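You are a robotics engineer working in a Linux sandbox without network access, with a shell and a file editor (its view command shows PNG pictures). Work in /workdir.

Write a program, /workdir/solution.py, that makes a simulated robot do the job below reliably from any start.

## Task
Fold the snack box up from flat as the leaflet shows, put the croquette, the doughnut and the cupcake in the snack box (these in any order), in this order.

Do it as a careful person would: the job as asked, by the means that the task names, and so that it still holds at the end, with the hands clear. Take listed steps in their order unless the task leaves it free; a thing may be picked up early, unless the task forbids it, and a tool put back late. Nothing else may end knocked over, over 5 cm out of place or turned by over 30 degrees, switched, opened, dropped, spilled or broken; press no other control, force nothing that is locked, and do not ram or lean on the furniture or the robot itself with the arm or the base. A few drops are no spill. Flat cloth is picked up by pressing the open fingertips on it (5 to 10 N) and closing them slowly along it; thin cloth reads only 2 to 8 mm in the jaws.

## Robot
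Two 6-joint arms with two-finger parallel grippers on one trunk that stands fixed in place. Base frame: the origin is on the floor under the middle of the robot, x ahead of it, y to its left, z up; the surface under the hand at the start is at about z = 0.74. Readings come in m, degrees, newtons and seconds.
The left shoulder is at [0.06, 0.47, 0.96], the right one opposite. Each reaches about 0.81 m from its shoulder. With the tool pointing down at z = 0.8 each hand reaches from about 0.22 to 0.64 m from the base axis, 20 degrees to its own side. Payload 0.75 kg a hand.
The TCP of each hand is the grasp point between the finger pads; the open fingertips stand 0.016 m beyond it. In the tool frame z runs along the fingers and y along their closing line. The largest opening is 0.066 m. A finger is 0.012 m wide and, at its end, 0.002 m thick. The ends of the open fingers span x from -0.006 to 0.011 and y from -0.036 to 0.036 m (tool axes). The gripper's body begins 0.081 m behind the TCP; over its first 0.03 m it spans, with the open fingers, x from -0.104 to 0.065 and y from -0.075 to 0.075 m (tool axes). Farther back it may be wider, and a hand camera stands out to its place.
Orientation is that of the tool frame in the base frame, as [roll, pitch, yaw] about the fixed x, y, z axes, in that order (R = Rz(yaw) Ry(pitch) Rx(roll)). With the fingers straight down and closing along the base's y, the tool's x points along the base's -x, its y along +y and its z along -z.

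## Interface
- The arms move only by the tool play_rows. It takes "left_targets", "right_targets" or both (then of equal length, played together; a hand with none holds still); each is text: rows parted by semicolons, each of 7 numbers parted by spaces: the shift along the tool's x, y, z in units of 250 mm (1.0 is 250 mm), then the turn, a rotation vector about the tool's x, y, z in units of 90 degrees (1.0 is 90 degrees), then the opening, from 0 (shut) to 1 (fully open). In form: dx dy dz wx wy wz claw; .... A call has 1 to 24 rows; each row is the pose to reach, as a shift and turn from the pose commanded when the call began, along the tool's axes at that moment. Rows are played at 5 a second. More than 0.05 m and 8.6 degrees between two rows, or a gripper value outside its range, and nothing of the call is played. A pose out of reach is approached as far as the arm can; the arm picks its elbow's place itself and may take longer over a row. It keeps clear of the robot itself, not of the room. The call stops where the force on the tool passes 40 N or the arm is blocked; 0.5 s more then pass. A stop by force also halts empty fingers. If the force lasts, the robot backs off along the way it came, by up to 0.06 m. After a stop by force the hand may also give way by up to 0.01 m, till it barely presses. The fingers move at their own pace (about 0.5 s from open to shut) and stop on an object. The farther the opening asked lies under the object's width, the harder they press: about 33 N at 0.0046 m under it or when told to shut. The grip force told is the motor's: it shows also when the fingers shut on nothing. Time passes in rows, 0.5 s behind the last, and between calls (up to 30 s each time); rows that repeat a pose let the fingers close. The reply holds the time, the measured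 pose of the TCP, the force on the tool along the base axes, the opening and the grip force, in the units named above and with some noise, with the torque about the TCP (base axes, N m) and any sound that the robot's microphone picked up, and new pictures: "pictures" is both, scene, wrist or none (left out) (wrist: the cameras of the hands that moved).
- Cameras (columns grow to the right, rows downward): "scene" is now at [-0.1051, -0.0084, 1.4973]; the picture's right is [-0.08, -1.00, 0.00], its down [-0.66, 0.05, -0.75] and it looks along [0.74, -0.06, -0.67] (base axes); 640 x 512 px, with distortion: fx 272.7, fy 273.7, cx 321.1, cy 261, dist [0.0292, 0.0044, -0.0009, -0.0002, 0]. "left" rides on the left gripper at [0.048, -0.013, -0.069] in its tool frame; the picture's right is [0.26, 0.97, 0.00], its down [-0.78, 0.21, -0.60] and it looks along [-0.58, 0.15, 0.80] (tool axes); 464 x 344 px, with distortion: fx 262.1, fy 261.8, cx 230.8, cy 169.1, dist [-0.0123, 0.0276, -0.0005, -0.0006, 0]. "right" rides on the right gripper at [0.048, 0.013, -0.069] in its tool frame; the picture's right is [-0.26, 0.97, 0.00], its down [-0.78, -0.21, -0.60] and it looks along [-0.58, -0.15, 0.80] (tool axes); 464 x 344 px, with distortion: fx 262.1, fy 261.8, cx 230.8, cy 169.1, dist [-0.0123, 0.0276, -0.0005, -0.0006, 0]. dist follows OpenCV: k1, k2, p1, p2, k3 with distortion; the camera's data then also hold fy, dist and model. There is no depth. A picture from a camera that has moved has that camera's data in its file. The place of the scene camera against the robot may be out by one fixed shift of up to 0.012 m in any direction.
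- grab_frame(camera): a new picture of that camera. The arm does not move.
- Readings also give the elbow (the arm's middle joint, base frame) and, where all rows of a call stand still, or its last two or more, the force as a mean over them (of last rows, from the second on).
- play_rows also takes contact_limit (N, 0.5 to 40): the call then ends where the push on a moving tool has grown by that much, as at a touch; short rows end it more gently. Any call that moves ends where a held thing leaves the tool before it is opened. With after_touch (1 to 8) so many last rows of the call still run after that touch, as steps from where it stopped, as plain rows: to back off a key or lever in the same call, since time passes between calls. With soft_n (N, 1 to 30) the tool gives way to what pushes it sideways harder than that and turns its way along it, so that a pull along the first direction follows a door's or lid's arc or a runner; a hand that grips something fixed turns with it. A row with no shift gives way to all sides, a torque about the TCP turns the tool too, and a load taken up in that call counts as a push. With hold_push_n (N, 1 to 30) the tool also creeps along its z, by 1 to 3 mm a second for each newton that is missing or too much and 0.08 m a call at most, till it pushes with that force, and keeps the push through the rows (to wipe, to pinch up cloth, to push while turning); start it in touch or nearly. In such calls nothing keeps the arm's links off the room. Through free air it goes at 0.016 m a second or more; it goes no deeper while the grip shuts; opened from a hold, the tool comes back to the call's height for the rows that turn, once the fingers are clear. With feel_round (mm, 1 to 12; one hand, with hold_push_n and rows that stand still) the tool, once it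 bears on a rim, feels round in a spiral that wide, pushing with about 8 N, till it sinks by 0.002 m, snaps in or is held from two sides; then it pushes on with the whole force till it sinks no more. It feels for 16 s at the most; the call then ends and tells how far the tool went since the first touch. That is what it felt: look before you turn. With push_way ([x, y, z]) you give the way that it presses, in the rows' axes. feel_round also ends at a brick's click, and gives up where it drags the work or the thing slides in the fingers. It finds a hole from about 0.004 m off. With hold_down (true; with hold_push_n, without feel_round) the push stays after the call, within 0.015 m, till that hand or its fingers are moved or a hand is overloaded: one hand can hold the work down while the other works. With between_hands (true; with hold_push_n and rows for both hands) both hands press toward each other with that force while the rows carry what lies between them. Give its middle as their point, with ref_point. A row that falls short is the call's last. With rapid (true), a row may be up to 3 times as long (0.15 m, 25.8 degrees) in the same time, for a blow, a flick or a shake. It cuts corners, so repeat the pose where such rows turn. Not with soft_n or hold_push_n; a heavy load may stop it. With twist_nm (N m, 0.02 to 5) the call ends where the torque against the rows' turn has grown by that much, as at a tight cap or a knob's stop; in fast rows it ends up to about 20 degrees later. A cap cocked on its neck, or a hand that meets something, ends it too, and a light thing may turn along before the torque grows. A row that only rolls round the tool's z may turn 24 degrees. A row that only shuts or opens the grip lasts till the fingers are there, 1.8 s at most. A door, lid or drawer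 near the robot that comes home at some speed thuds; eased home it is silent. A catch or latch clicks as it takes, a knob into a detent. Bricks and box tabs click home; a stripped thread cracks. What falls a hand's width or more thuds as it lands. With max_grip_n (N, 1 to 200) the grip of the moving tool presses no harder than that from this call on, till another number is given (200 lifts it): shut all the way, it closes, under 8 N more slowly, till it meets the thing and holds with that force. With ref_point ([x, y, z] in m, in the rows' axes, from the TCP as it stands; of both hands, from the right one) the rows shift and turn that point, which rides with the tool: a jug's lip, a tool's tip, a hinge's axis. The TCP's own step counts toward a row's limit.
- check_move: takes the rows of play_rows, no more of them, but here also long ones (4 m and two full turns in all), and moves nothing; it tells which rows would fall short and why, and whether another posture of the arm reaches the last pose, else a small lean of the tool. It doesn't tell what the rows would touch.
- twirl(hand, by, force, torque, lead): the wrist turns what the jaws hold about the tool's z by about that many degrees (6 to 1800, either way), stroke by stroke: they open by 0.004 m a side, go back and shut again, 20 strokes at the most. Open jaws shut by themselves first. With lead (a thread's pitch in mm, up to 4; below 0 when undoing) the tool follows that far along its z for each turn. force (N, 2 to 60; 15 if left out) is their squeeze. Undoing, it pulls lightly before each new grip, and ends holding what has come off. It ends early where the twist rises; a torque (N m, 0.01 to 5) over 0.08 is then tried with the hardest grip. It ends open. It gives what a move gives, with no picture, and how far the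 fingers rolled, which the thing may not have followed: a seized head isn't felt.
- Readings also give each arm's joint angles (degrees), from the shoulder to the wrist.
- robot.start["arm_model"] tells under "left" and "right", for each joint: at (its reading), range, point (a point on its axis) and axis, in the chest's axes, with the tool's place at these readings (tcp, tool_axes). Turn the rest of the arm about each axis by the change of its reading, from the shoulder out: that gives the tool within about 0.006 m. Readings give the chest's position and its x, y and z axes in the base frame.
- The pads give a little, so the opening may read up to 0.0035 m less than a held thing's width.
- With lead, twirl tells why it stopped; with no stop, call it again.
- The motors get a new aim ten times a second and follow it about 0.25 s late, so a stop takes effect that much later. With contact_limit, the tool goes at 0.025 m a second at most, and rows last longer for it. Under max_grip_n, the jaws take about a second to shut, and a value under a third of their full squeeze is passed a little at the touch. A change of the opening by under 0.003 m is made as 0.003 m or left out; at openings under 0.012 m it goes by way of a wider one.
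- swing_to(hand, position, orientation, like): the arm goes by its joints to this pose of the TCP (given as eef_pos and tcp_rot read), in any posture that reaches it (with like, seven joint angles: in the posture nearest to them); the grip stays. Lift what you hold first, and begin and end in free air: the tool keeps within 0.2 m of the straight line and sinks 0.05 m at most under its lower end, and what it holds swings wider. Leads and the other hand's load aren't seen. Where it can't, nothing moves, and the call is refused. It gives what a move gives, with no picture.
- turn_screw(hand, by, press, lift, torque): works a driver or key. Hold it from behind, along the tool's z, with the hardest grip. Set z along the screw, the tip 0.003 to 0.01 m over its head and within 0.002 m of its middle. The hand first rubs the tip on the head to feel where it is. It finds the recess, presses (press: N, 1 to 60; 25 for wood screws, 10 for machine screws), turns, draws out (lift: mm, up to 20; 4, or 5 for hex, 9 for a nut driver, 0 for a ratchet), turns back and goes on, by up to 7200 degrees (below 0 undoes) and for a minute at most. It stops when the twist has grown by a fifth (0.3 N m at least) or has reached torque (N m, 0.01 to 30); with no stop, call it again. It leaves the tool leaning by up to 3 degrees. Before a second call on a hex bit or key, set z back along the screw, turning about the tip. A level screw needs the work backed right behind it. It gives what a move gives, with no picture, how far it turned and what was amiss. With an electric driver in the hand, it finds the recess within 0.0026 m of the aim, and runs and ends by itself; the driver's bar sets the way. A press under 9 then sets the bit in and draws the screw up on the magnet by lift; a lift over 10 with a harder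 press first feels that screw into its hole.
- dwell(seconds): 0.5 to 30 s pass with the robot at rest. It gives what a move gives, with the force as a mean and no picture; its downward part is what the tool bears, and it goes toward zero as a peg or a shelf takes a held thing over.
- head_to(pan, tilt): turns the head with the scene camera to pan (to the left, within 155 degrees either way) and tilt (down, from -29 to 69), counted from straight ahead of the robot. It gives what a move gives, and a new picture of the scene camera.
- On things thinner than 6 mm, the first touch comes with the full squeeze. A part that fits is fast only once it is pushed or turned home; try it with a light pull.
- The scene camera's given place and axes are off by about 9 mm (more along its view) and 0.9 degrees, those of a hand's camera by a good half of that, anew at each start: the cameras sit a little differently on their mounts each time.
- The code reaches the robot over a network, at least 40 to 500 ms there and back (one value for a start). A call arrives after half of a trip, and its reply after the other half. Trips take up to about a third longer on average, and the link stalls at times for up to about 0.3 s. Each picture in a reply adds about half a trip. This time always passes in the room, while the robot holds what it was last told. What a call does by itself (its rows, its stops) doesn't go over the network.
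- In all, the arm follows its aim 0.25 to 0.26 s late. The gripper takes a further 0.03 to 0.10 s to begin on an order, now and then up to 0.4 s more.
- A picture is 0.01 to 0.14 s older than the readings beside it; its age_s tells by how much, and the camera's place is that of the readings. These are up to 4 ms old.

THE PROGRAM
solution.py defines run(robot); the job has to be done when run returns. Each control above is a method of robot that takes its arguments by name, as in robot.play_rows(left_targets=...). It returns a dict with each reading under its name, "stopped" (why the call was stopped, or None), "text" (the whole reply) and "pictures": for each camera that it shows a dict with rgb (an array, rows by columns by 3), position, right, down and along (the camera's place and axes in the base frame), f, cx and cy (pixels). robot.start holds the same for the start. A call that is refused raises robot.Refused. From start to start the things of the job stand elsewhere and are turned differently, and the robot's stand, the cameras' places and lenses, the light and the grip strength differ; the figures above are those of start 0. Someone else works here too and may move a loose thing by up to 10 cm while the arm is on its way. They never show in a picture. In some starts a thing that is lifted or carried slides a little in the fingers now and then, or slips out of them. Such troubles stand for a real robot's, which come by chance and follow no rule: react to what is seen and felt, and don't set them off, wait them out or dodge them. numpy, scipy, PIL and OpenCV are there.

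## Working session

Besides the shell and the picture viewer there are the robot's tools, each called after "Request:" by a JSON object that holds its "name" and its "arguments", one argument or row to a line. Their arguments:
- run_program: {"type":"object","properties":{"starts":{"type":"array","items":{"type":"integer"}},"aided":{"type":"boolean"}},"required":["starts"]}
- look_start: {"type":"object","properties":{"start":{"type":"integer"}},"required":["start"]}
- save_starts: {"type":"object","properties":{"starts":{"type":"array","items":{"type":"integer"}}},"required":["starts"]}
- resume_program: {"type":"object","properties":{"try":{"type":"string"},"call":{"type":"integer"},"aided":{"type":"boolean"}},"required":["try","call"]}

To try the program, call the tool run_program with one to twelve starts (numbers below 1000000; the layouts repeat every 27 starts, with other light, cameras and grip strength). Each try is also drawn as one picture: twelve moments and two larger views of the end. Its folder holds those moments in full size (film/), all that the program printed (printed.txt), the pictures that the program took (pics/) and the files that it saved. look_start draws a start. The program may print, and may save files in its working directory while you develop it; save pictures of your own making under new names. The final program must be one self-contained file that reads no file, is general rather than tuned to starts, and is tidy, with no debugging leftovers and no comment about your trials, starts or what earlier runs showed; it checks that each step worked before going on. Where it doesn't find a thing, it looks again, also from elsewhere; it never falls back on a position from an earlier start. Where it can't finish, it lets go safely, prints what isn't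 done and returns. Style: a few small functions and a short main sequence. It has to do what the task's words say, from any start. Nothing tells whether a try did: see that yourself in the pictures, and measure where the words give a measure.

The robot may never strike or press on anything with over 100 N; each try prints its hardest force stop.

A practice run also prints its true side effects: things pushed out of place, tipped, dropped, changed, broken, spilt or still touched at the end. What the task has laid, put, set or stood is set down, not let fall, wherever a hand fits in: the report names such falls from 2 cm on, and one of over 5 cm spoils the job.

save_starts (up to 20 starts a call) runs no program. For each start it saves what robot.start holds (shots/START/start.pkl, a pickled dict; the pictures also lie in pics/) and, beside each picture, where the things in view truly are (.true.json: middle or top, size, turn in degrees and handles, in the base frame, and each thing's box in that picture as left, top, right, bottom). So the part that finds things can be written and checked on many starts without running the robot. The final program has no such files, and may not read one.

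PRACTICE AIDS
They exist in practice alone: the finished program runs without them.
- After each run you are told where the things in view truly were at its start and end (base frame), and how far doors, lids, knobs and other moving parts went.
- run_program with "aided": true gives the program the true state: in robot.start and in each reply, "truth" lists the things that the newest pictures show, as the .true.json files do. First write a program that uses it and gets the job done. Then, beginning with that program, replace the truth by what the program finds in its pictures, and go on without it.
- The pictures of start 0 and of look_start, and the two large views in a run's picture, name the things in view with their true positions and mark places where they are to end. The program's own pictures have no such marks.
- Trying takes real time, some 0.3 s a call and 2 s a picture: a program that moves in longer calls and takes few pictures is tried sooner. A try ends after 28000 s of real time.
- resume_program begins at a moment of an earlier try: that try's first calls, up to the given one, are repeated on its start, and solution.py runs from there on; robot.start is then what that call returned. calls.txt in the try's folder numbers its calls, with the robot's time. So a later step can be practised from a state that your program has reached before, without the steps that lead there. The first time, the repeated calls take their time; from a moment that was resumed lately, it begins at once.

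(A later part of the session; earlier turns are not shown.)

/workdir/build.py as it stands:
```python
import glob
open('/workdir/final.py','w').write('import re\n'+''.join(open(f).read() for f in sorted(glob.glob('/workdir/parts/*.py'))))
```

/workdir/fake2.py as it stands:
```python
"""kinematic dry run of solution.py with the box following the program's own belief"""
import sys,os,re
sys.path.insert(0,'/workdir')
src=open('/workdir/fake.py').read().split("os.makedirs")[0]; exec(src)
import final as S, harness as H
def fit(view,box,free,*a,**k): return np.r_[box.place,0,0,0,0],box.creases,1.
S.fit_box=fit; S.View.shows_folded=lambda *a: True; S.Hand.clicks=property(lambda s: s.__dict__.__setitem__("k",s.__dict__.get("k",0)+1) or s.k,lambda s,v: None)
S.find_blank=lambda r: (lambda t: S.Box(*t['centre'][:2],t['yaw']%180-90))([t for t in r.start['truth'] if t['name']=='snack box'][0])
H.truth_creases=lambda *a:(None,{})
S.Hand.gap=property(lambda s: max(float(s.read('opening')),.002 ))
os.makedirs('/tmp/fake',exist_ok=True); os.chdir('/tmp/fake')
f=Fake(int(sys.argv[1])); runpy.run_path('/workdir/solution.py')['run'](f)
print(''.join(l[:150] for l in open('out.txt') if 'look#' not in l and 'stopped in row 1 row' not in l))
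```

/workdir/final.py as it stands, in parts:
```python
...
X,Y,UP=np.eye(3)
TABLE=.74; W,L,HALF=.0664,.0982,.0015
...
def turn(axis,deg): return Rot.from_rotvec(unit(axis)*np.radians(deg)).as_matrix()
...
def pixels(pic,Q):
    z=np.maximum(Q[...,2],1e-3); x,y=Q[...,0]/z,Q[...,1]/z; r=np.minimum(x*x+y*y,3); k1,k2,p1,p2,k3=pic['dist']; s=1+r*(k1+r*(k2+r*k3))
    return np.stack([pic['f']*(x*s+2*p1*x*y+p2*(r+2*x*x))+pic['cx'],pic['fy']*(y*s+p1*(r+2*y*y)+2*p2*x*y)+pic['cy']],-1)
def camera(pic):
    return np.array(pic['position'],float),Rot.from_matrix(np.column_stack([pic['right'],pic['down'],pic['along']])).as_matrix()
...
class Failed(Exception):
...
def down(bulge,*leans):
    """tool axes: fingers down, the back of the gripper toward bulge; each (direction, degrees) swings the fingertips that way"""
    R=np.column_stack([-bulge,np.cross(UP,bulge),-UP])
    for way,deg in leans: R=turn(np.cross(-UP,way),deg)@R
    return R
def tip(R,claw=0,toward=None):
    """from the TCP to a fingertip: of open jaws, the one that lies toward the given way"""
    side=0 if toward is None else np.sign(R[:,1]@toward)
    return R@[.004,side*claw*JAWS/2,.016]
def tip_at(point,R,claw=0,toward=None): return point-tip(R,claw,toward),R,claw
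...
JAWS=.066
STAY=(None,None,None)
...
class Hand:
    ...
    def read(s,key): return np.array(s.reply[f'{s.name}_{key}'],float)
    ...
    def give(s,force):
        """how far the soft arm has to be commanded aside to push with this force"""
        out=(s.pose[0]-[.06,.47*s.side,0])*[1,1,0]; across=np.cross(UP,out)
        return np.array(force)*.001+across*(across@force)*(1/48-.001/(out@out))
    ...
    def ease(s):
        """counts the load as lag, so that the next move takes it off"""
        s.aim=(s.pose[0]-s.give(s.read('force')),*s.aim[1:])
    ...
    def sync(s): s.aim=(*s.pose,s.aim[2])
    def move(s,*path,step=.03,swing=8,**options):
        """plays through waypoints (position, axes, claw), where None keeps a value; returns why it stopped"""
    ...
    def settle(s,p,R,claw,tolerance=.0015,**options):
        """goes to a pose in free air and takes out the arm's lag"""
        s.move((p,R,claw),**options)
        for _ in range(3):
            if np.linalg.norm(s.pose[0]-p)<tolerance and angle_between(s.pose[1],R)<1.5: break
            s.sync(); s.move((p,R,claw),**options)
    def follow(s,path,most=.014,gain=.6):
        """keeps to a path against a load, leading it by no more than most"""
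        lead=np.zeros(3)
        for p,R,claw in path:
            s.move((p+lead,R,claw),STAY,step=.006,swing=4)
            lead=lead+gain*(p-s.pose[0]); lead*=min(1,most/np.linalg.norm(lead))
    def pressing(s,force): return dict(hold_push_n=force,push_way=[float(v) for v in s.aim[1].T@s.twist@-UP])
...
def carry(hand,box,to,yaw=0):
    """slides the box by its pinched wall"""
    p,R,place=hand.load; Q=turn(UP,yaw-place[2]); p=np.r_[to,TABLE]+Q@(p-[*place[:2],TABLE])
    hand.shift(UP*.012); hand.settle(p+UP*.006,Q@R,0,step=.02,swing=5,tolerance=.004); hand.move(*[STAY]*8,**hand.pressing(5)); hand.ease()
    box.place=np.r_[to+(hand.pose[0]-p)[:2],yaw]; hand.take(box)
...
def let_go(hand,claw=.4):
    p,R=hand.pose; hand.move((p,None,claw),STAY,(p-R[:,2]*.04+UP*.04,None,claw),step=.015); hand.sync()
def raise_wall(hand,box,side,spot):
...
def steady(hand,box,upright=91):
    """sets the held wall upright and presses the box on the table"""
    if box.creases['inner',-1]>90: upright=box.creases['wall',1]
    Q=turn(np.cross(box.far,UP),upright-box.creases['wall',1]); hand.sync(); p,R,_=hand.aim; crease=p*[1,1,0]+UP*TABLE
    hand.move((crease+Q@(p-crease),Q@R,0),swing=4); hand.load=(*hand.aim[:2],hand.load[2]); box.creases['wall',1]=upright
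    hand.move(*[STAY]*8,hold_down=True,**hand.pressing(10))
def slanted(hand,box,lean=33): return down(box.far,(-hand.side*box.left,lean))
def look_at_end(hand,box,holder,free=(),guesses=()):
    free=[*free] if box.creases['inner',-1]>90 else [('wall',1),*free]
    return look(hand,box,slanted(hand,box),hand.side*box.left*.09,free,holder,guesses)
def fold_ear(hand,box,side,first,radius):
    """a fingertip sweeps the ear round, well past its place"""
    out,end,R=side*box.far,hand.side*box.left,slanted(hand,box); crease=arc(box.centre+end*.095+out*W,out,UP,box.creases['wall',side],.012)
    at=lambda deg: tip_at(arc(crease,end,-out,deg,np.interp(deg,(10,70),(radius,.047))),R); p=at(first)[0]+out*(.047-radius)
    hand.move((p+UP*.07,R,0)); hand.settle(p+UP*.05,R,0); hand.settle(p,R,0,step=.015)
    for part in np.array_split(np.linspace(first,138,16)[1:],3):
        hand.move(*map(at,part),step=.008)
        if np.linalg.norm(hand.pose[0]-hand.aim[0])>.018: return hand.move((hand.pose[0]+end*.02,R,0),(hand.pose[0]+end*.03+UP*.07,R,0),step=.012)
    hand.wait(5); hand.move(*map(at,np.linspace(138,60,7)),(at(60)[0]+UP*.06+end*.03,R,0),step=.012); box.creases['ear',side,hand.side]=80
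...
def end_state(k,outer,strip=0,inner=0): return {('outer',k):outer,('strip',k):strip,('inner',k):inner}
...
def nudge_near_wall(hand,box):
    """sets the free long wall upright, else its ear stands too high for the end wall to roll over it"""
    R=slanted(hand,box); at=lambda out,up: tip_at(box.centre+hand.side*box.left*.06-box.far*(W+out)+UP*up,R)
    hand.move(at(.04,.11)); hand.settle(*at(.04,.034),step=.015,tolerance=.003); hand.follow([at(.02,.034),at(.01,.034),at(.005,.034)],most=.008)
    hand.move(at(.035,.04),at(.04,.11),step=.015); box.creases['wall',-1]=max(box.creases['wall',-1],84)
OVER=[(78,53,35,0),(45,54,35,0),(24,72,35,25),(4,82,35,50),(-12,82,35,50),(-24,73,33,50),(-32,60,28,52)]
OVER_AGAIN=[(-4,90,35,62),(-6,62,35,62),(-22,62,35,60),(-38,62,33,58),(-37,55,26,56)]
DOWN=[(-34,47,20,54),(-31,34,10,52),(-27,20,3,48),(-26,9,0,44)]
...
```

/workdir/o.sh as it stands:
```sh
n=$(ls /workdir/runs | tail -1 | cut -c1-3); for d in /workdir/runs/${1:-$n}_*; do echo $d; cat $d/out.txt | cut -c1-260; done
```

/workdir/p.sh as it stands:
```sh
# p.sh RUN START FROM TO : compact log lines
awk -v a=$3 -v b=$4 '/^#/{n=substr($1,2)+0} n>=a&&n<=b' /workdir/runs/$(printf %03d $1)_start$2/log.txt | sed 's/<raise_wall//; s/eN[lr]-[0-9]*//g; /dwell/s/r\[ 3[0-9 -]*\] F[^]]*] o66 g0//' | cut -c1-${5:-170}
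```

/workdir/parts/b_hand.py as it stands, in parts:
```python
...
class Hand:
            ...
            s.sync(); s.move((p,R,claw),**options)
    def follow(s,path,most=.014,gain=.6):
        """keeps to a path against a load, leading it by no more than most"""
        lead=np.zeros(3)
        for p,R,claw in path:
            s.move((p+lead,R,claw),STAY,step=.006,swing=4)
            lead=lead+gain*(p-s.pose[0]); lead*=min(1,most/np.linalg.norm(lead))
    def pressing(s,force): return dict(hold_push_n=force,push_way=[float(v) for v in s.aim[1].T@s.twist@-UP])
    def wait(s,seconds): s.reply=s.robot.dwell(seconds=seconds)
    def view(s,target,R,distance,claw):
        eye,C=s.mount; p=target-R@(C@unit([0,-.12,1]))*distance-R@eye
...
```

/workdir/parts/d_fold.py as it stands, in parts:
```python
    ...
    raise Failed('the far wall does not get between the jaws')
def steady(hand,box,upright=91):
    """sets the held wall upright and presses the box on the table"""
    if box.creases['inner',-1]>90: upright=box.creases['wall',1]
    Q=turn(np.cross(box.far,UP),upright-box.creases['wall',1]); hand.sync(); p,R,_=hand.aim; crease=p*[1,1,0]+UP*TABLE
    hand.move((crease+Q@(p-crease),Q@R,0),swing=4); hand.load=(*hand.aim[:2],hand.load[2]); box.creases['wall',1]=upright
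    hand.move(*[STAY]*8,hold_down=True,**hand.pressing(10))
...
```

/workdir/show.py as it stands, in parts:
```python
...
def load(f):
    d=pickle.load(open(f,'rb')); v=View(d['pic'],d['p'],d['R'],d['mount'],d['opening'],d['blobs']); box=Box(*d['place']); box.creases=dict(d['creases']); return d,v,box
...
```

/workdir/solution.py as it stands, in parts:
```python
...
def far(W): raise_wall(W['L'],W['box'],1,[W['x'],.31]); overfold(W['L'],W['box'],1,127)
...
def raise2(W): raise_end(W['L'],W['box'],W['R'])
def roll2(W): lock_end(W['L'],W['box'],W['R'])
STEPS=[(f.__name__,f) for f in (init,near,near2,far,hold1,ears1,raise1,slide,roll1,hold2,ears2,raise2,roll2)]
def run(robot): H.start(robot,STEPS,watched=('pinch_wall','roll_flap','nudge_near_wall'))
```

```bash
cd /workdir && f(){ ./p.sh $1 $2 $3 $4 190 | sed 's/follow:[0-9]*<roll_flap//; s/roll_flap:[0-9]*<lock_end//; s/eNl-[0-9]//; s/stopped.*/STOP/; s/or90 //; s/sr71 //; s/ir108 //; s/eNr90//; s/F92 //' ; }; f 67 21 288 304;  f 67 21 380 448 | grep -v "settle\|nudge"
```

```text
#288 453s  r[389 -26 78] F[-3 -5 3] o50 g0 [391 78 y1] F88 N78 or91 sr24 ir13 eFr90 eNr92 
#289 455s  r[388 -15 69] F[-2 -3 4] o54 g1 [392 78 y1] F88 N78 sr49 ir12 eFr90 eNr95 
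#290 456s  r[387 -14 58] F[-1 -1 4] o54 g1 [392 78 y1] F88 N80 or85 sr72 ir24 eFr89  
#291 458s  r[385 -14 46] F[0 0 4] o52 g2 [392 78 y1] F88 N82 or86 sr68 ir70 eFr89 eNr89 
#292 459s  r[381 -17 32] F[-1 -2 2] o48 g1 [391 78 y1] F88 N84 or88 sr80 ir84 eFr90 eNr89 
#293 460s  r[381 -15 23] F[-4 -2 2] o45 g1 [391 78 y1] F88 N84 or89 sr79 ir89 eFr90 eNr89 
#294 461s  r[379 -13 22] F[2 4 2] o33 g1 [389 73 y1] F89 N84 or89 sr78 ir92 eFr90 eNr89 
#295 463s  r[377 -12 22] F[-1 -2 0] o24 g2 [388 71 y1] F89 N84 or89 sr76 ir94 eFr90 eNr89 
#296 464s  r[376 -11 22] F[-1 -1 3] o16 g4 [387 70 y1] F89 N84 or89 sr74 ir98 eFr90  
#297 465s  r[376 -12 22] F[0 2 0] o12 g1 [388 71 y1] F89 N84 sr70 ir109 eFr90  STOP
#298 466s  r[373 -14 19] F[6 9 1] o13 g4 [388 71 y1] F89 N84 sr72 eFr90  
#299 467s  r[371 -13 20] F[-3 -5 0] o8 g21 [386 70 y0 t1] F89 N84 sr72 ir109 eFr90  
#300 468s  r[371 -13 20] F[0 3 1] o8 g21 [387 70 y0 t1] F89 N84 sr72 eFr90  
#301 470s  r[372 -11 18] F[-6 -8 18] o9 g9 [388 72 y0] F89 N84 sr72 eFr90  
#302 472s  r[372 -11 18] F[-7 -8 16] o9 g13 [388 72 y0] F89 N84 sr72 eFr90  
#303 473s  r[372 -11 18] F[-6 -9 19] o9 g21 [388 72 y0] F89 N84 sr72 eFr90  
#304 474s let_go:358<roll_flap r[374 -12 19] F[ 2 3 -1] o14 g0 [389 73 y0] F89 N84 eFr90  STOP
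>>   roll_flap #304 0.0 o14 [389 73 y0] F89 N84 eFr90 
#380 609s view:238<look l[326 238 145] F[ 2 -1 -1] o66 g0 [412 84 y0] F91 N84 ol50 sl2 eFl88 eNl82  
>>  look#380 d[0 2] y-1 dz-4 w[1.4 0.5] q0.90 ol51/50
>> == raise2 #380 609s [412 84 y0] F91 N84 ol50 sl2 eFl88 eNl82 
#388 624s  l[413 293 86] F[-2 0 1] o0 g16 [416 87 y-2] N91 ol50 sl2 eFl88 eNl88  
#393 630s  l[418 241 76] F[-3 1 0] o0 g17 [416 87 y-2] N90 ol59 sl2 eFl89 eNl88  
#394 631s  l[416 231 78] F[ 0 1 -3] o25 g0 [416 87 y-2] N90 ol71 sl2 il2 eFl89 eNl88  
#395 632s  l[417 220 82] F[-1 2 -2] o50 g0 [416 87 y-2] N90 ol87 sl3 il2 eFl90 eNl89  
#396 634s  l[422 204 90] F[-3 3 1] o50 g0 [416 87 y-2] N90 ol90 sl11 il9 eFl90 eNl90  
#397 635s  l[422 190 84] F[-2 3 4] o50 g0 [416 87 y-2] N90 ol91 sl28 il13 eFl90 eNl90  
#398 637s  l[420 181 72] F[-1 1 4] o51 g1 [416 87 y-2] N90 ol90 sl53 il12 eFl90 eNl90  
#399 638s  l[419 180 58] F[0 1 4] o54 g1 [416 87 y-2] N89 ol89 sl80 il12 eFl90 eNl90  
#400 639s  l[418 181 51] F[-4 2 6] o52 g1 [416 87 y-2] N89 ol86 sl93 il22 eFl90 eNl89  
#401 641s  l[418 181 39] F[-2 1 5] o48 g1 [416 87 y-2] N89 ol88 sl99 il39 eFl90 eNl90  
#402 642s  l[418 181 28] F[-2 2 3] o45 g1 [416 87 y-2] N89 ol89 sl99 il53 eFl90 eNl90  
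#403 643s  l[417 180 27] F[-2 -1 3] o34 g1 [416 87 y-2] N89 ol89 sl99 il59 eFl90 eNl90  
#404 645s  l[416 179 27] F[2 0 6] o24 g8 [414 90 y-3] N89 ol89 sl98 il60 eFl90 eNl90  
#405 646s  l[417 180 27] F[-2 1 5] o23 g18 [414 90 y-3] N89 ol89 sl93 il68 eFl90 eNl90  
#406 647s  l[417 180 27] F[1 0 6] o22 g17 [414 90 y-3] N89 ol89 sl92 il69 eFl90 eNl90  
#407 648s  l[417 180 27] F[-1 2 5] o22 g19 [414 90 y-3] N89 ol89 sl90 il73 eFl90 eNl90  
#408 649s  l[417 180 26] F[0 1 7] o21 g18 [414 90 y-3] N89 ol89 sl88 il76 eFl90 eNl90  
#409 651s  l[419 180 21] F[-3 2 12] o22 g8 [414 90 y-3] N89 ol89 sl88 il76 eFl90 eNl90  
#410 653s  l[420 180 19] F[-6 5 20] o22 g12 [414 90 y-3] N89 ol88 sl87 il77 eFl90 eNl90  
#411 654s  l[420 180 19] F[-5 5 18] o22 g20 [414 90 y-3] N89 ol88 sl86 il78 eFl90 eNl90  
#412 657s let_go:358<roll_flap l[411 186 74] F[ 0 1 -2] o27 g0 [410 92 y-2] N88 ol65 sl61 il46 eFl89 eNl87  
>>   roll_flap #412 0.0 o27 [410 92 y-2] N88 ol65 sl61 il46 eFl89 eNl87 
#413 658s view:238<look l[342 240 148] F[ 3 -1 -1] o66 g0 [411 92 y-2] N88 ol51 sl56 il44 eFl88 eNl86  
#414 659s view:238<look l[342 240 148] F[ 3 -1 -1] o66 g0 [411 92 y-2] N88 ol51 sl56 il44 eFl88 eNl86 
>>  look#414 d[5 2] y0 dz-5 w[ 1.4 -0.3] q0.93 
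#415 661s steady:382<lock_end r[469 70 28] F[-4 -3 10] o2 g21 [411 92 y-2] N88 ol51 sl56 il44 eFl88 eNl86 
#416 663s steady:383<lock_end r[469 70 28] F[ 0 0 11] o2 g21 [411 92 y-2] N88 ol51 sl56 il44 eFl88 eNl86 
#424 675s  l[419 244 110] F[-2 -1 0] o62 g0 [416 93 y-4] N90 ol51 sl56 il44 eFl88 eNl87 
#429 680s  l[428 221 68] F[-1 1 2] o62 g0 [416 93 y-4] N89 ol51 sl56 il44 eFl88 eNl86 
#430 682s  l[422 206 64] F[-3 2 2] o59 g0 [416 93 y-4] N89 ol52 sl56 il44 eFl88 eNl86 
#431 683s  l[424 190 64] F[-4 3 1] o59 g1 [416 93 y-4] N88 ol67 sl56 il44 eFl89 eNl88 
#432 684s  l[422 188 59] F[-2 2 0] o57 g0 [416 93 y-4] N88 ol66 sl56 il44 eFl89 eNl87 
#433 686s  l[422 189 58] F[-4 2 0] o54 g0 [416 93 y-4] N88 ol66 sl56 il44 eFl89 eNl87 
#434 687s  l[424 190 52] F[-4 2 1] o54 g0 [416 93 y-4] N88 ol61 sl56 il44 eFl89 eNl87 
#435 688s  l[424 190 42] F[-3 3 2] o48 g1 [416 93 y-4] N88 ol62 sl56 il44 eFl89 eNl87 
#436 690s  l[424 191 30] F[0 1 1] o43 g0 [416 93 y-4] N87 ol62 sl47 il44 eFl89 eNl87 STOP
#437 691s  l[423 190 29] F[-2 3 1] o43 g1 [416 93 y-4] N87 ol63 sl47 il44 eFl89 eNl87 
#438 693s  l[422 191 29] F[-1 3 6] o36 g13 [416 92 y-4] N87 ol65 sl31 il61 eFl89 eNl87 
#439 694s  l[422 193 28] F[0 2 4] o35 g20 [416 92 y-3] N87 ol62 sl27 il68 eFl89 eNl86 
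#440 695s  l[423 194 27] F[1 1 2] o35 g19 [416 92 y-3] N87 ol60 sl27 il70 eFl89 eNl86 
#441 696s  l[423 195 27] F[-1 0 2] o35 g19 [417 92 y-3] N87 ol60 sl27 il70 eFl89 eNl86 
#442 697s  l[423 195 27] F[0 0 0] o35 g19 [417 92 y-3] N87 ol60 sl27 il70 eFl89 eNl86 
#443 699s  l[423 196 26] F[1 1 0] o35 g18 [417 92 y-3] N87 ol59 sl28 il70 eFl89 eNl86 
#444 700s  l[424 201 19] F[-9 10 21] o36 g10 [418 90 y-3] N86 ol46 sl50 il61 eFl88 eNl84 
#445 702s  l[424 201 19] F[-10 9 18] o36 g13 [418 90 y-3] N86 ol46 sl50 il61 eFl88 eNl84 
#446 703s  l[425 201 19] F[-8 9 18] o36 g20 [418 90 y-3] N86 ol46 sl50 il61 eFl88 eNl83 
#447 705s let_go:358<roll_flap l[418 200 70] F[-1 1 -2] o26 g1 [413 93 y-2] N84 ol60 sl38 il32 eFl89 eNl84 STOP
#448 706s let_go:358<roll_flap l[418 203 89] F[-1 0 -3] o26 g0 [413 93 y-2] N84 ol52 sl43 il35 eFl88 eNl82 
>>   roll_flap #448 0.0 o26 [413 93 y-2] N84 ol52 sl43 il35 eFl88 eNl82
```

```bash
cd /workdir && python3 - <<'E'
f='parts/d_fold.py'; s=open(f).read()
s=s.replace('''    p,R=hand.pose; hand.move((p,None,claw),STAY,(p-R[:,2]*.04+UP*.04,None,claw),step=.015); hand.sync()''','''    for _ in range(3):
        p,R=hand.pose
        if not hand.move((p,None,claw),STAY,(p-R[:,2]*.04+UP*.04,None,claw),step=.015): break
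    hand.sync()''')
s=s.replace("out,end,R=side*box.far,hand.side*box.left,slanted(hand,box);","out,end,R=side*box.far,hand.side*box.left,slanted(hand,box,38 if side>0 else 33);")
s=s.replace("p=at(first)[0]+out*(.047-radius)","p=at(first)[0]+out*(.047-radius)/2")
a=s.index('OVER_AGAIN=')
s=s[:a]+'''OVER_AGAIN=[(14,66,28,46),(8,56,28,44),(-8,54,28,42),(-22,50,28,42),(-33,43,24,42)]
DOWN=[(-31,34,10,52),(-27,20,3,48),(-26,6,0,44)]
def roll_flap(hand,box):
    """the inner finger rolls the flap over the ears and down; the jaws then squeeze it flat, rocking to ease its tabs over the floor"""
    end=hand.side*box.left; crease=box.centre+end*L
    path=[tip_at(crease+(end*out+UP*up)/1e3,slanted(hand,box,lean),gap/66,-end) for out,up,lean,gap in (OVER_AGAIN if box.creases['inner',hand.side]>30 else OVER)+DOWN]
    p,R,claw=path[0]; hand.move((p+end*.015+UP*.05,R,claw),(p+end*.015+UP*.022,R,claw)); hand.settle(p,R,claw); hand.follow(path[1:])
    for claw in (.5,.35,.25,.15,0,0):
        hand.move((hand.aim[0]+.5*hand.give(hand.read('force')*[1,1,0]),None,claw),STAY,STAY,max_grip_n=200)
    for lean in (8,11,14,14):
        if hand.gap<.0115: break
        p,R,_=hand.aim; pivot=p+tip(R,hand.gap/JAWS,end); Q=turn(np.cross(UP,end),lean)
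        hand.move((pivot+Q@(p-pivot),Q@R,0),STAY,STAY,(p,R,0),STAY,STAY,swing=3)
    return hand.gap<.0115
def seat_tabs(hand,box,clicks):
    """strokes the squeezed flap down, lets go, and presses on its top edge until the tabs click"""
    if hand.clicks<clicks:
        hand.sync(); hand.move((None,None,.2),STAY,(hand.aim[0]+UP*.012,None,None),STAY); hand.move(*[(None,None,0)]*3,max_grip_n=14)
        hand.move(*[STAY]*5,**hand.pressing(12)); hand.ease()
    p,R=hand.pose; let_go(hand); top=p*[1,1,0]+UP*(TABLE+.076)-hand.side*box.left*.001
    for force in (16,24):
        if hand.clicks>=clicks: break
        hand.settle(top+UP*.01,R,.05); hand.settle(top,R,.05); hand.move(*[STAY]*8,**hand.pressing(force)); hand.sync(); hand.move((top+UP*.02,R,None),step=.015)
def lock_end(hand,box,holder):
    k=hand.side; locked,sprung=end_state(k,90,82,99),[end_state(k,51,33,70),end_state(k,52,55,50)]
    for _ in range(4):
        if box.creases['inner',-k]<90: nudge_near_wall(hand,box)
        clicks=hand.clicks+2
        if roll_flap(hand,box): seat_tabs(hand,box,clicks); box.creases.update(locked)
        else: let_go(hand,.6); box.creases.update(sprung[1])
        look_at_end(hand,box,holder,guesses=[locked,*sprung,end_state(k,50)])
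        if box.creases['inner',k]>90: return box.creases.update({('wall',1):90,('wall',-1):88,('ear',1,k):90,('ear',-1,k):90})
        steady(holder,box)
    raise Failed('an end wall does not lock')
'''
s=s.replace("(-32,60,28,52)]","(-32,60,28,52),(-34,47,20,54)]")
open(f,'w').write(s)
f='solution.py'; s=open(f).read()
s=s.replace("def roll2(W): ","def slide2(W): carry(W['R'],W['box'],[.39,.075]); steady(W['R'],W['box']); look_at_end(W['L'],W['box'],W['R'],[('outer',1)])\ndef roll2(W): ").replace("raise2,roll2","raise2,slide2,roll2").replace("'nudge_near_wall'","'seat_tabs'")
open(f,'w').write(s)
E
python3 build.py; python3 fake2.py 3 | tail -7 | cut -c1-140; python3 -c "
from final import *
end=-Y; Q=turn(np.cross(UP,end),10); print(Q@-UP, down(X,(-end,10))[:,2])"
```

```text
== ears2 #334 0s 
== raise2 #354 0s 
== slide2 #361 0s 
  roll_flap #379 1.0 o2 
  seat_tabs #380  o26 
== roll2 #382 0s 

[ 0.          0.17364818 -0.98480775] [ 0.          0.17364818 -0.98480775]
```

Request:
{"name": "resume_program", "arguments": {
  "try": "067_start21",
  "call": 273,
  "aided": true
}}

```text
start 21: the program ran to its end; ended at 721 s after 211 calls; force stops 0; side effects: snack box front is still touched; picture: runs/068_start21/film.png
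truly, at the start (base frame, m): snack box middle [0.321, 0.117, 0.741], turned 101.0 degrees; croquette middle [0.298, -0.375, 0.759], turned 146.0 degrees; snack box inside top [0.318, 0.116, 0.743], turned 101.0 degrees; doughnut middle [0.346, -0.305, 0.756], turned 146.0 degrees; cupcake middle [0.396, -0.233, 0.763], turned 146.0 degrees; cake tray middle [0.346, -0.305, 0.746], turned 146.0 degrees; snack box left outer wall middle [0.345, -0.003, 0.741], turned to 0.0 degrees (shut 90.0, open 0.0); snack box front wall middle [0.41, 0.135, 0.741], turned to 0.0 degrees (shut 90.0, open 0.0); snack box left wall top middle [0.351, -0.03, 0.741], turned to 0.0 degrees (shut 90.0, open 0.0); snack box left front ear middle [0.433, 0.013, 0.741], turned to 0.0 degrees (shut 90.0, open 0.0); snack box back wall middle [0.233, 0.1, 0.741], turned to 0.0 degrees (shut 90.0, open 0.0); snack box left inner wall middle [0.356, -0.056, 0.741], turned to 0.0 degrees (shut 90.0, open 0.0); snack box left back ear middle [0.258, -0.022, 0.741], turned to 0.0 degrees (shut 90.0, open 0.0); snack box right outer wall middle [0.298, 0.237, 0.741], turned to 0.0 degrees (shut 90.0, open 0.0); snack box right front ear middle [0.385, 0.257, 0.741], turned to 0.0 degrees (shut 90.0, open 0.0); snack box right wall top middle [0.292, 0.264, 0.741], turned to 0.0 degrees (shut 90.0, open 0.0)
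truly, at the end (base frame, m): snack box middle [0.383, 0.062, 0.742], turned 91.0 degrees; croquette middle [0.298, -0.375, 0.759], turned 146.0 degrees; snack box inside top [0.379, 0.062, 0.743], turned 91.0 degrees; doughnut middle [0.346, -0.305, 0.756], turned 146.0 degrees; cupcake middle [0.396, -0.233, 0.763], turned 146.0 degrees; snack box front wall middle [0.45, 0.063, 0.766], turned to 88.6 degrees (shut 90.0, open 0.0); snack box right front ear middle [0.448, 0.187, 0.764], turned to 0.1 degrees (shut 90.0, open 0.0); snack box left wall top middle [0.385, -0.068, 0.781], turned to 32.7 degrees (shut 90.0, open 0.0); snack box left inner wall middle [0.385, -0.047, 0.795], turned to 73.1 degrees (shut 90.0, open 0.0); snack box left back ear middle [0.343, -0.039, 0.768], turned to 79.7 degrees (shut 90.0, open 0.0); snack box right outer wall middle [0.381, 0.184, 0.742], turned to 0.4 degrees (shut 90.0, open 0.0); snack box left outer wall middle [0.385, -0.052, 0.76], turned to 49.0 degrees (shut 90.0, open 0.0); snack box back wall middle [0.313, 0.061, 0.765], turned to 81.3 degrees (shut 90.0, open 0.0); snack box right wall top middle [0.381, 0.212, 0.742], turned to 0.9 degrees (shut 90.0, open 0.0); snack box right inner wall middle [0.381, 0.239, 0.743], turned to 0.9 degrees (shut 90.0, open 0.0); snack box right back ear middle [0.311, 0.185, 0.764], turned to -0.6 degrees (shut 90.0, open 0.0)
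truly, parts that move: snack box left outer wall turns from 90 (shut) to 0 (open) degrees: 0 at the start, 0 to 90.7 on the way, 49 at the end; snack box front wall turns from 90 (shut) to 0 (open) degrees: 0 at the start, 0 to 89.3 on the way, 88.6 at the end; snack box left wall top turns from 90 (shut) to 0 (open) degrees: 0 at the start, 0 to 59.7 on the way, 32.7 at the end; snack box left front ear turns from 90 (shut) to 0 (open) degrees: 0 at the start, 0 to 146.7 on the way, 85.9 at the end; snack box back wall turns from 90 (shut) to 0 (open) degrees: 0 at the start, 0 to 92.3 on the way, 81.3 at the end; snack box left inner wall turns from 90 (shut) to 0 (open) degrees: 0 at the start, 0 to 122.6 on the way, 73.1 at the end; snack box left back ear turns from 90 (shut) to 0 (open) degrees: 0 at the start, -0.9 to 130.1 on the way, 79.7 at the end; snack box right outer wall turns from 90 (shut) to 0 (open) degrees: 0 at the start, 0 to 2.2 on the way, 0.4 at the end
```

```bash
cd /workdir && cat > q.sh <<'E'
# q.sh RUN : compact out.txt
./o.sh $1 | grep -v "scene y\|== init\|== near \|== near2\|held thing left the tool; the comma$" | sed 's/or[89][0-9] sr\([78][0-9]\) ir[0-9]* /Rlock\1 /; s/e[NF][lr]-[0-9] //g; s/e[NF][lr]\(89\|90\)//g; s/stopped in row [0-9]* (\(right\|left\) hand)//; s/the held thing left the tool.*heard/heard/; s/, approached as far.*//' | grep -v "held thing left" | tr -s ' ' | cut -c1-${2:-140}
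E
chmod +x q.sh; sed -i 's/cut -c1-260/cut -c1-400/' o.sh; ./q.sh 068
```

```text
/workdir/runs/068_start21
 roll_flap #304 1.0 o8 [388 72 y0] F89 N83 or90 sr59 ir121 
 seat_tabs #324 o5 [386 68 y1] F88 N86 or50 sr35 ir88 eFr86 eNr84
 roll_flap #353 1.0 o8 [385 65 y1] F89 N86 or90 sr59 ir121 
 seat_tabs #374 o4 [385 66 y0] F89 N86 or44 sr34 ir89 eNr82
 roll_flap #404 1.0 o8 [382 60 y1] F89 N90 or90 sr60 ir120 
 seat_tabs #428 o3 [383 62 y1] F88 N86 or33 sr36 ir89 eNr79
 roll_flap #458 1.0 o8 [385 62 y2] F89 N91 or90 sr60 ir120 
 seat_tabs #480 o4 [383 61 y1] F89 N86 or44 sr36 ir88 eFr86 eNr83
FAILED roll1 an end wall does not lock [383 62 y1] F89 N81 or49 sr33 ir73 eNr80
```

```bash
cd /workdir && python3 - <<'E'
f='parts/d_fold.py'; s=open(f).read()
import re
s=re.sub(r'OVER=\[.*\n','OVER=[(78,53,35,0),(45,54,35,0),(23,66,35,25),(4,72,35,50),(-11,73,35,50),(-22,68,33,50),(-31,59,28,52),(-36,47,20,54),(-34,34,10,52)]\n',s)
s=re.sub(r'OVER_AGAIN=\[.*\n','OVER_AGAIN=[(20,64,32,40),(17,49,32,38),(2,48,32,32),(-12,46,32,28),(-20,40,28,28),(-23,30,16,32)]\n',s)
s=s.replace("DOWN=[(-31,34,10,52),(-27,20,3,48),(-26,6,0,44)]","DOWN=[(-29,20,3,48),(-26,6,0,44)]").replace("hand.follow(path[1:])","hand.follow(path[1:],relief=end*.005)").replace("upright=91","upright=93")
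open(f,'w').write(s)
f='parts/b_hand.py'; s=open(f).read()
s=s.replace('''most=.014,gain=.6):
        """keeps to a path against a load, leading it by no more than most"""''','''most=.014,gain=.6,relief=None):
        """keeps to a path against a load, leading it by no more than most; where it jams it steps aside by relief"""''')
s=s.replace('''lead*=min(1,most/np.linalg.norm(lead))
''','''lead*=min(1,most/np.linalg.norm(lead))
            for _ in range(3):
                if relief is not None and s.read('force')[2]>13: s.move((s.aim[0]+relief,None,None),STAY,STAY); lead=lead+relief
''')
open(f,'w').write(s)
E
python3 build.py
```

```text
(no output)
```

Request:
{"name": "resume_program", "arguments": {
  "try": "067_start21",
  "call": 263,
  "aided": true
}}

```text
start 21: the program ran to its end; ended at 655 s after 154 calls; force stops 0; side effects: snack box front is still touched; picture: runs/069_start21/film.png
truly, at the start (base frame, m): snack box middle [0.321, 0.117, 0.741], turned 101.0 degrees; croquette middle [0.298, -0.375, 0.759], turned 146.0 degrees; snack box inside top [0.318, 0.116, 0.743], turned 101.0 degrees; doughnut middle [0.346, -0.305, 0.756], turned 146.0 degrees; cupcake middle [0.396, -0.233, 0.763], turned 146.0 degrees; cake tray middle [0.346, -0.305, 0.746], turned 146.0 degrees; snack box left outer wall middle [0.345, -0.003, 0.741], turned to 0.0 degrees (shut 90.0, open 0.0); snack box front wall middle [0.41, 0.135, 0.741], turned to 0.0 degrees (shut 90.0, open 0.0); snack box left wall top middle [0.351, -0.03, 0.741], turned to 0.0 degrees (shut 90.0, open 0.0); snack box left front ear middle [0.433, 0.013, 0.741], turned to 0.0 degrees (shut 90.0, open 0.0); snack box back wall middle [0.233, 0.1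, 0.741], turned to 0.0 degrees (shut 90.0, open 0.0); snack box left inner wall middle [0.356, -0.056, 0.741], turned to 0.0 degrees (shut 90.0, open 0.0); snack box left back ear middle [0.258, -0.022, 0.741], turned to 0.0 degrees (shut 90.0, open 0.0); snack box right outer wall middle [0.298, 0.237, 0.741], turned to 0.0 degrees (shut 90.0, open 0.0); snack box right front ear middle [0.385, 0.257, 0.741], turned to 0.0 degrees (shut 90.0, open 0.0); snack box right wall top middle [0.292, 0.264, 0.741], turned to 0.0 degrees (shut 90.0, open 0.0)
truly, at the end (base frame, m): snack box middle [0.393, 0.092, 0.742], turned 91.0 degrees; croquette middle [0.298, -0.375, 0.759], turned 146.0 degrees; snack box inside top [0.389, 0.092, 0.743], turned 91.0 degrees; doughnut middle [0.346, -0.305, 0.756], turned 146.0 degrees; cupcake middle [0.396, -0.233, 0.763], turned 146.0 degrees; snack box front wall middle [0.46, 0.093, 0.766], turned to 90.1 degrees (shut 90.0, open 0.0); snack box left front ear middle [0.431, -0.002, 0.764], turned to 89.6 degrees (shut 90.0, open 0.0); snack box left inner wall middle [0.394, 0.001, 0.766], turned to 91.2 degrees (shut 90.0, open 0.0); snack box left outer wall middle [0.394, -0.006, 0.766], turned to 89.4 degrees (shut 90.0, open 0.0); snack box left wall top middle [0.394, -0.003, 0.79], turned to 87.9 degrees (shut 90.0, open 0.0); snack box right wall top middle [0.392, 0.188, 0.79], turned to 80.4 degrees (shut 90.0, open 0.0); snack box right inner wall middle [0.393, 0.184, 0.767], turned to 98.7 degrees (shut 90.0, open 0.0); snack box back wall middle [0.327, 0.092, 0.766], turned to 89.2 degrees (shut 90.0, open 0.0); snack box right back ear middle [0.355, 0.187, 0.765], turned to 89.6 degrees (shut 90.0, open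 0.0); snack box right outer wall middle [0.392, 0.191, 0.766], turned to 89.5 degrees (shut 90.0, open 0.0); snack box leaflet middle [0.714, 0.044, 0.873], turned -98.0 degrees
truly, parts that move: snack box left outer wall turns from 90 (shut) to 0 (open) degrees: 0 at the start, 0 to 91 on the way, 89.4 at the end; snack box front wall turns from 90 (shut) to 0 (open) degrees: 0 at the start, 0 to 90.6 on the way, 90.1 at the end; snack box left wall top turns from 90 (shut) to 0 (open) degrees: 0 at the start, 0 to 99.6 on the way, 87.9 at the end; snack box left front ear turns from 90 (shut) to 0 (open) degrees: 0 at the start, 0 to 146.7 on the way, 89.6 at the end; snack box back wall turns from 90 (shut) to 0 (open) degrees: 0 at the start, 0 to 91 on the way, 89.2 at the end; snack box left inner wall turns from 90 (shut) to 0 (open) degrees: 0 at the start, 0 to 108.9 on the way, 91.2 at the end; snack box left back ear turns from 90 (shut) to 0 (open) degrees: 0 at the start, -0.9 to 130.1 on the way, 89.5 at the end; snack box right outer wall turns from 90 (shut) to 0 (open) degrees: 0 at the start, 0 to 90.6 on the way, 89.5 at the end
```

```bash
cd /workdir && ./q.sh 069; cat > r.sh <<'E'
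# r.sh RUN START : roll lines
grep "roll_flap\|seat_tabs" runs/$(printf %03d $1)_start$2/log.txt | grep -v "settle\|^>>" | sed 's/^#\([0-9]*\) [0-9]*s [a-z_]*:[0-9]*<*[a-z_]*/\1/; s/stopped.*heard/heard/; s/stopped.*//; s/e[NF][lr]-[0-9] //g; s/e[NF][lr]\(8[89]\|9[01]\)//g; s/ g[0-9]*//; s/ \[[0-9 ]*y[-0-9 t]*\]//; s/\([lr]\)\[[0-9]* /\1[/' | tr -s ' ' | sed -n "${3:-1},${4:-200}p"
E
chmod +x r.sh; ./r.sh 69 21 4 50
```

```text
/workdir/runs/069_start21
== slide #272 427s [389 80 y0] F89 N76 or48 eFr86 eNr75
 roll_flap #298 1.0 o9 [391 73 y1] F90 N84 Rlock72 
 ! #307 480s seat_tabs:455<lock_end r[376 -7 66] F[-4 -6 18] o4 g3 [388 71 y1] F90 N86 Rlock88 eNr91 heard: click, click
 seat_tabs #308 o3 [388 71 y1] F90 N87 Rlock88 
== roll1 #310 484s [388 71 y0] F90 N88 Rlock88 
== hold2 #330 516s [397 74 y0 t1] F90 N88 Rlock88 
== ears2 #359 570s [400 77 y0] F90 N89 Rlock88 eFl87 eNl82
== raise2 #384 609s [410 79 y0] F90 N89 ol49 Rlock88 eFl87 eNl86
== slide2 #394 622s [394 88 y1] F90 N89 ol48 Rlock88 eFl87 eNl86
 ! #414 651s roll_flap:445<lock_end l[396 188 24] F[0 2 1] o9 g17 [393 92 y1] F90 N89 ol90 or89 sl80 sr88 il100 ir91 heard: click, click
 roll_flap #414 1.0 o9 [393 92 y1] F90 N89 ol90 or89 sl80 sr88 il100 ir91 
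 seat_tabs #415 o27 [393 92 y1] F90 N89 ol90 or89 sl80 sr88 il99 ir91 
== roll2 #417 655s [393 92 y1] F90 N89 ol90 or89 sl80 sr88 il99 ir91 
285 r[-55 71] F[-3 -4 1] o50 F90 N78 or86 sr3 ir2 
286 r[-42 71] F[-3 -6 2] o50 F90 N78 or91 sr10 ir7 
287 r[-32 69] F[-2 -7 3] o49 F90 N78 or91 sr25 ir12 eFr97 eNr92 
288 r[-22 64] F[-2 -6 4] o52 F90 N78 or91 sr52 ir12 eFr100 eNr96 
289 r[-14 57] F[ 0 -4 5] o55 F90 N83 or91 sr78 ir12 eFr100 eNr99 
290 r[-11 52] F[ 1 -4 6] o52 F90 N86 or91 sr100 ir14 eFr92 
291 r[-11 35] F[-1 -1 4] o49 F90 N86 or90 sr99 ir53 
292 r[-7 26] F[-2 0 6] o44 F90 N86 or90 sr99 ir58 
293 r[-6 25] F[1 3 4] o34 F90 N86 or89 sr98 ir60 
294 r[-4 25] F[0 0 5] o25 F90 N86 or89 sr98 ir61 
295 r[-5 25] F[-1 -4 6] o24 F90 N85 or89 sr94 ir66 
296 r[-8 24] F[0 0 8] o17 F90 N84 or89 sr76 ir93 
297 r[-10 24] F[-2 -3 8] o9 F91 N84 or90 sr72 ir109 
298 r[-10 24] F[1 0 9] o9 F90 N84 or90 sr72 ir109 
299 r[-13 19] F[ 3 7 -2] o15 F90 N84 or90 sr70 ir108 
300 r[-13 20] F[3 4 0] o9 F90 N84 or90 sr71 ir109 
301 r[-12 19] F[-5 -7 14] o9 F90 N84 or90 sr71 ir109 
302 r[-21 84] F[ 0 0 -1] o26 F90 N84 or90 sr77 ir102 
307 r[-7 66] F[-4 -6 18] o4 F90 N86 or91 sr88 ir91 heard: click, click
308 r[-17 66] F[ 1 1 -1] o3 F90 N87 or89 sr88 ir91 
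395 l[294 100] F[-2 0 1] o0 F90 N89 ol48 or89 sr88 ir91 eFl87 eNl86 
398 l[243 72] F[-4 1 2] o0 F90 N89 ol58 or89 sr88 ir91 eNl87 
399 l[232 74] F[-2 1 0] o25 F90 N89 ol71 or89 sl2 sr88 il2 ir91 
400 l[223 77] F[-4 2 2] o50 F90 N89 ol86 or89 sl3 sr88 il2 ir91 
401 l[211 78] F[-4 4 2] o49 F90 N89 ol91 or89 sl9 sr88 il7 ir91 
402 l[200 74] F[-4 6 3] o49 F90 N89 ol91 or89 sl29 sr88 il12 ir91 
403 l[190 67] F[0 5 3] o52 F90 N89 ol91 or89 sl56 sr88 il11 ir91 
404 l[180 60] F[-2 4 3] o55 F90 N89 ol90 or89 sl78 sr88 il9 ir91 
405 l[179 52] F[0 1 3] o52 F90 N89 ol90 or89 sl99 sr88 il9 ir91 
406 l[180 41] F[-3 2 4] o49 F90 N89 ol90 or89 sl100 sr88 il32 ir91 
407 l[182 26] F[-1 1 5] o44 F90 N89 ol90 or89 sl100 sr88 il53 ir91 
408 l[181 26] F[-2 0 2] o33 F90 N89 ol90 or89 sl99 sr88 il57 ir91 
409 l[181 26] F[0 1 5] o25 F90 N89 ol89 or89 sl98 sr88 il60 ir91 
410 l[182 26] F[-2 1 7] o23 F90 N89 ol89 or89 sl93 sr88 il67 ir91 
411 l[182 26] F[0 0 8] o23 F90 N89 ol89 or89 sl92 sr88 il68 ir91 
412 l[182 26] F[-2 2 8] o22 F90 N89 ol89 or89 sl90 sr88 il73 ir91 
413 l[184 26] F[-2 2 8] o18 F90 N89 ol89 or89 sl80 sr88 il88 ir91 
414 l[188 24] F[0 2 1] o9 F90 N89 ol90 or89 sl80 sr88 il100 ir91 heard: click, click
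415 l[190 93] F[ 1 0 -2] o27 F90 N89 ol90 or89 sl80 sr88 il99 ir91 
```

```bash
cd /workdir; cat > v/f2.py <<'E'
import sys,pickle,json,glob; sys.path.insert(0,'/workdir')
from final import *
from tools_v import montage
def truth(n):
    T={}
    for f in glob.glob(f'/workdir/shots/{n}/pics/*.true.json')+glob.glob(f'/workdir/shots/{n}/*.true.json'):
        d=json.load(open(f)); T.update({t['name']:t for t in (d if isinstance(d,list) else d['things'])})
    return T
def start(n): return pickle.load(open(f'/workdir/shots/{n}/start.pkl','rb'))
if __name__=='__main__':
    ims=[]
    for n in range(27):
        pic=start(n)['pictures']['scene']; eye,C=camera(pic); T=truth(n); u,v=pixels(pic,(np.array(T['doughnut']['centre'])-eye)@C).astype(int)
        ims.append(cv2.resize(pic['rgb'][v-42:v+42,u-55:u+55,::-1],None,fx=1.5,fy=1.5,interpolation=cv2.INTER_CUBIC))
    cv2.imwrite('/workdir/v/a.png',np.vstack([np.hstack(ims[i:i+7] if i<21 else ims[21:]+[ims[0]*0]) for i in range(0,27,7)])); print(T['doughnut'],T['cupcake'],T['croquette'])
E
python3 v/f2.py
```

```text
{'name': 'doughnut', 'centre': [0.487, -0.35, 0.756], 'size': [0.057, 0.054, 0.024], 'yaw': 81.0, 'tilt': 0, 'foot_top_z': [0.744, 0.768]} {'name': 'cupcake', 'centre': [0.573, -0.364, 0.763], 'size': [0.048, 0.048, 0.039], 'yaw': 81.0, 'tilt': 0, 'foot_top_z': [0.744, 0.783]} {'name': 'croquette', 'centre': [0.403, -0.337, 0.759], 'size': [0.078, 0.036, 0.03], 'yaw': 81.0, 'tilt': 0, 'foot_top_z': [0.744, 0.774]}
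```

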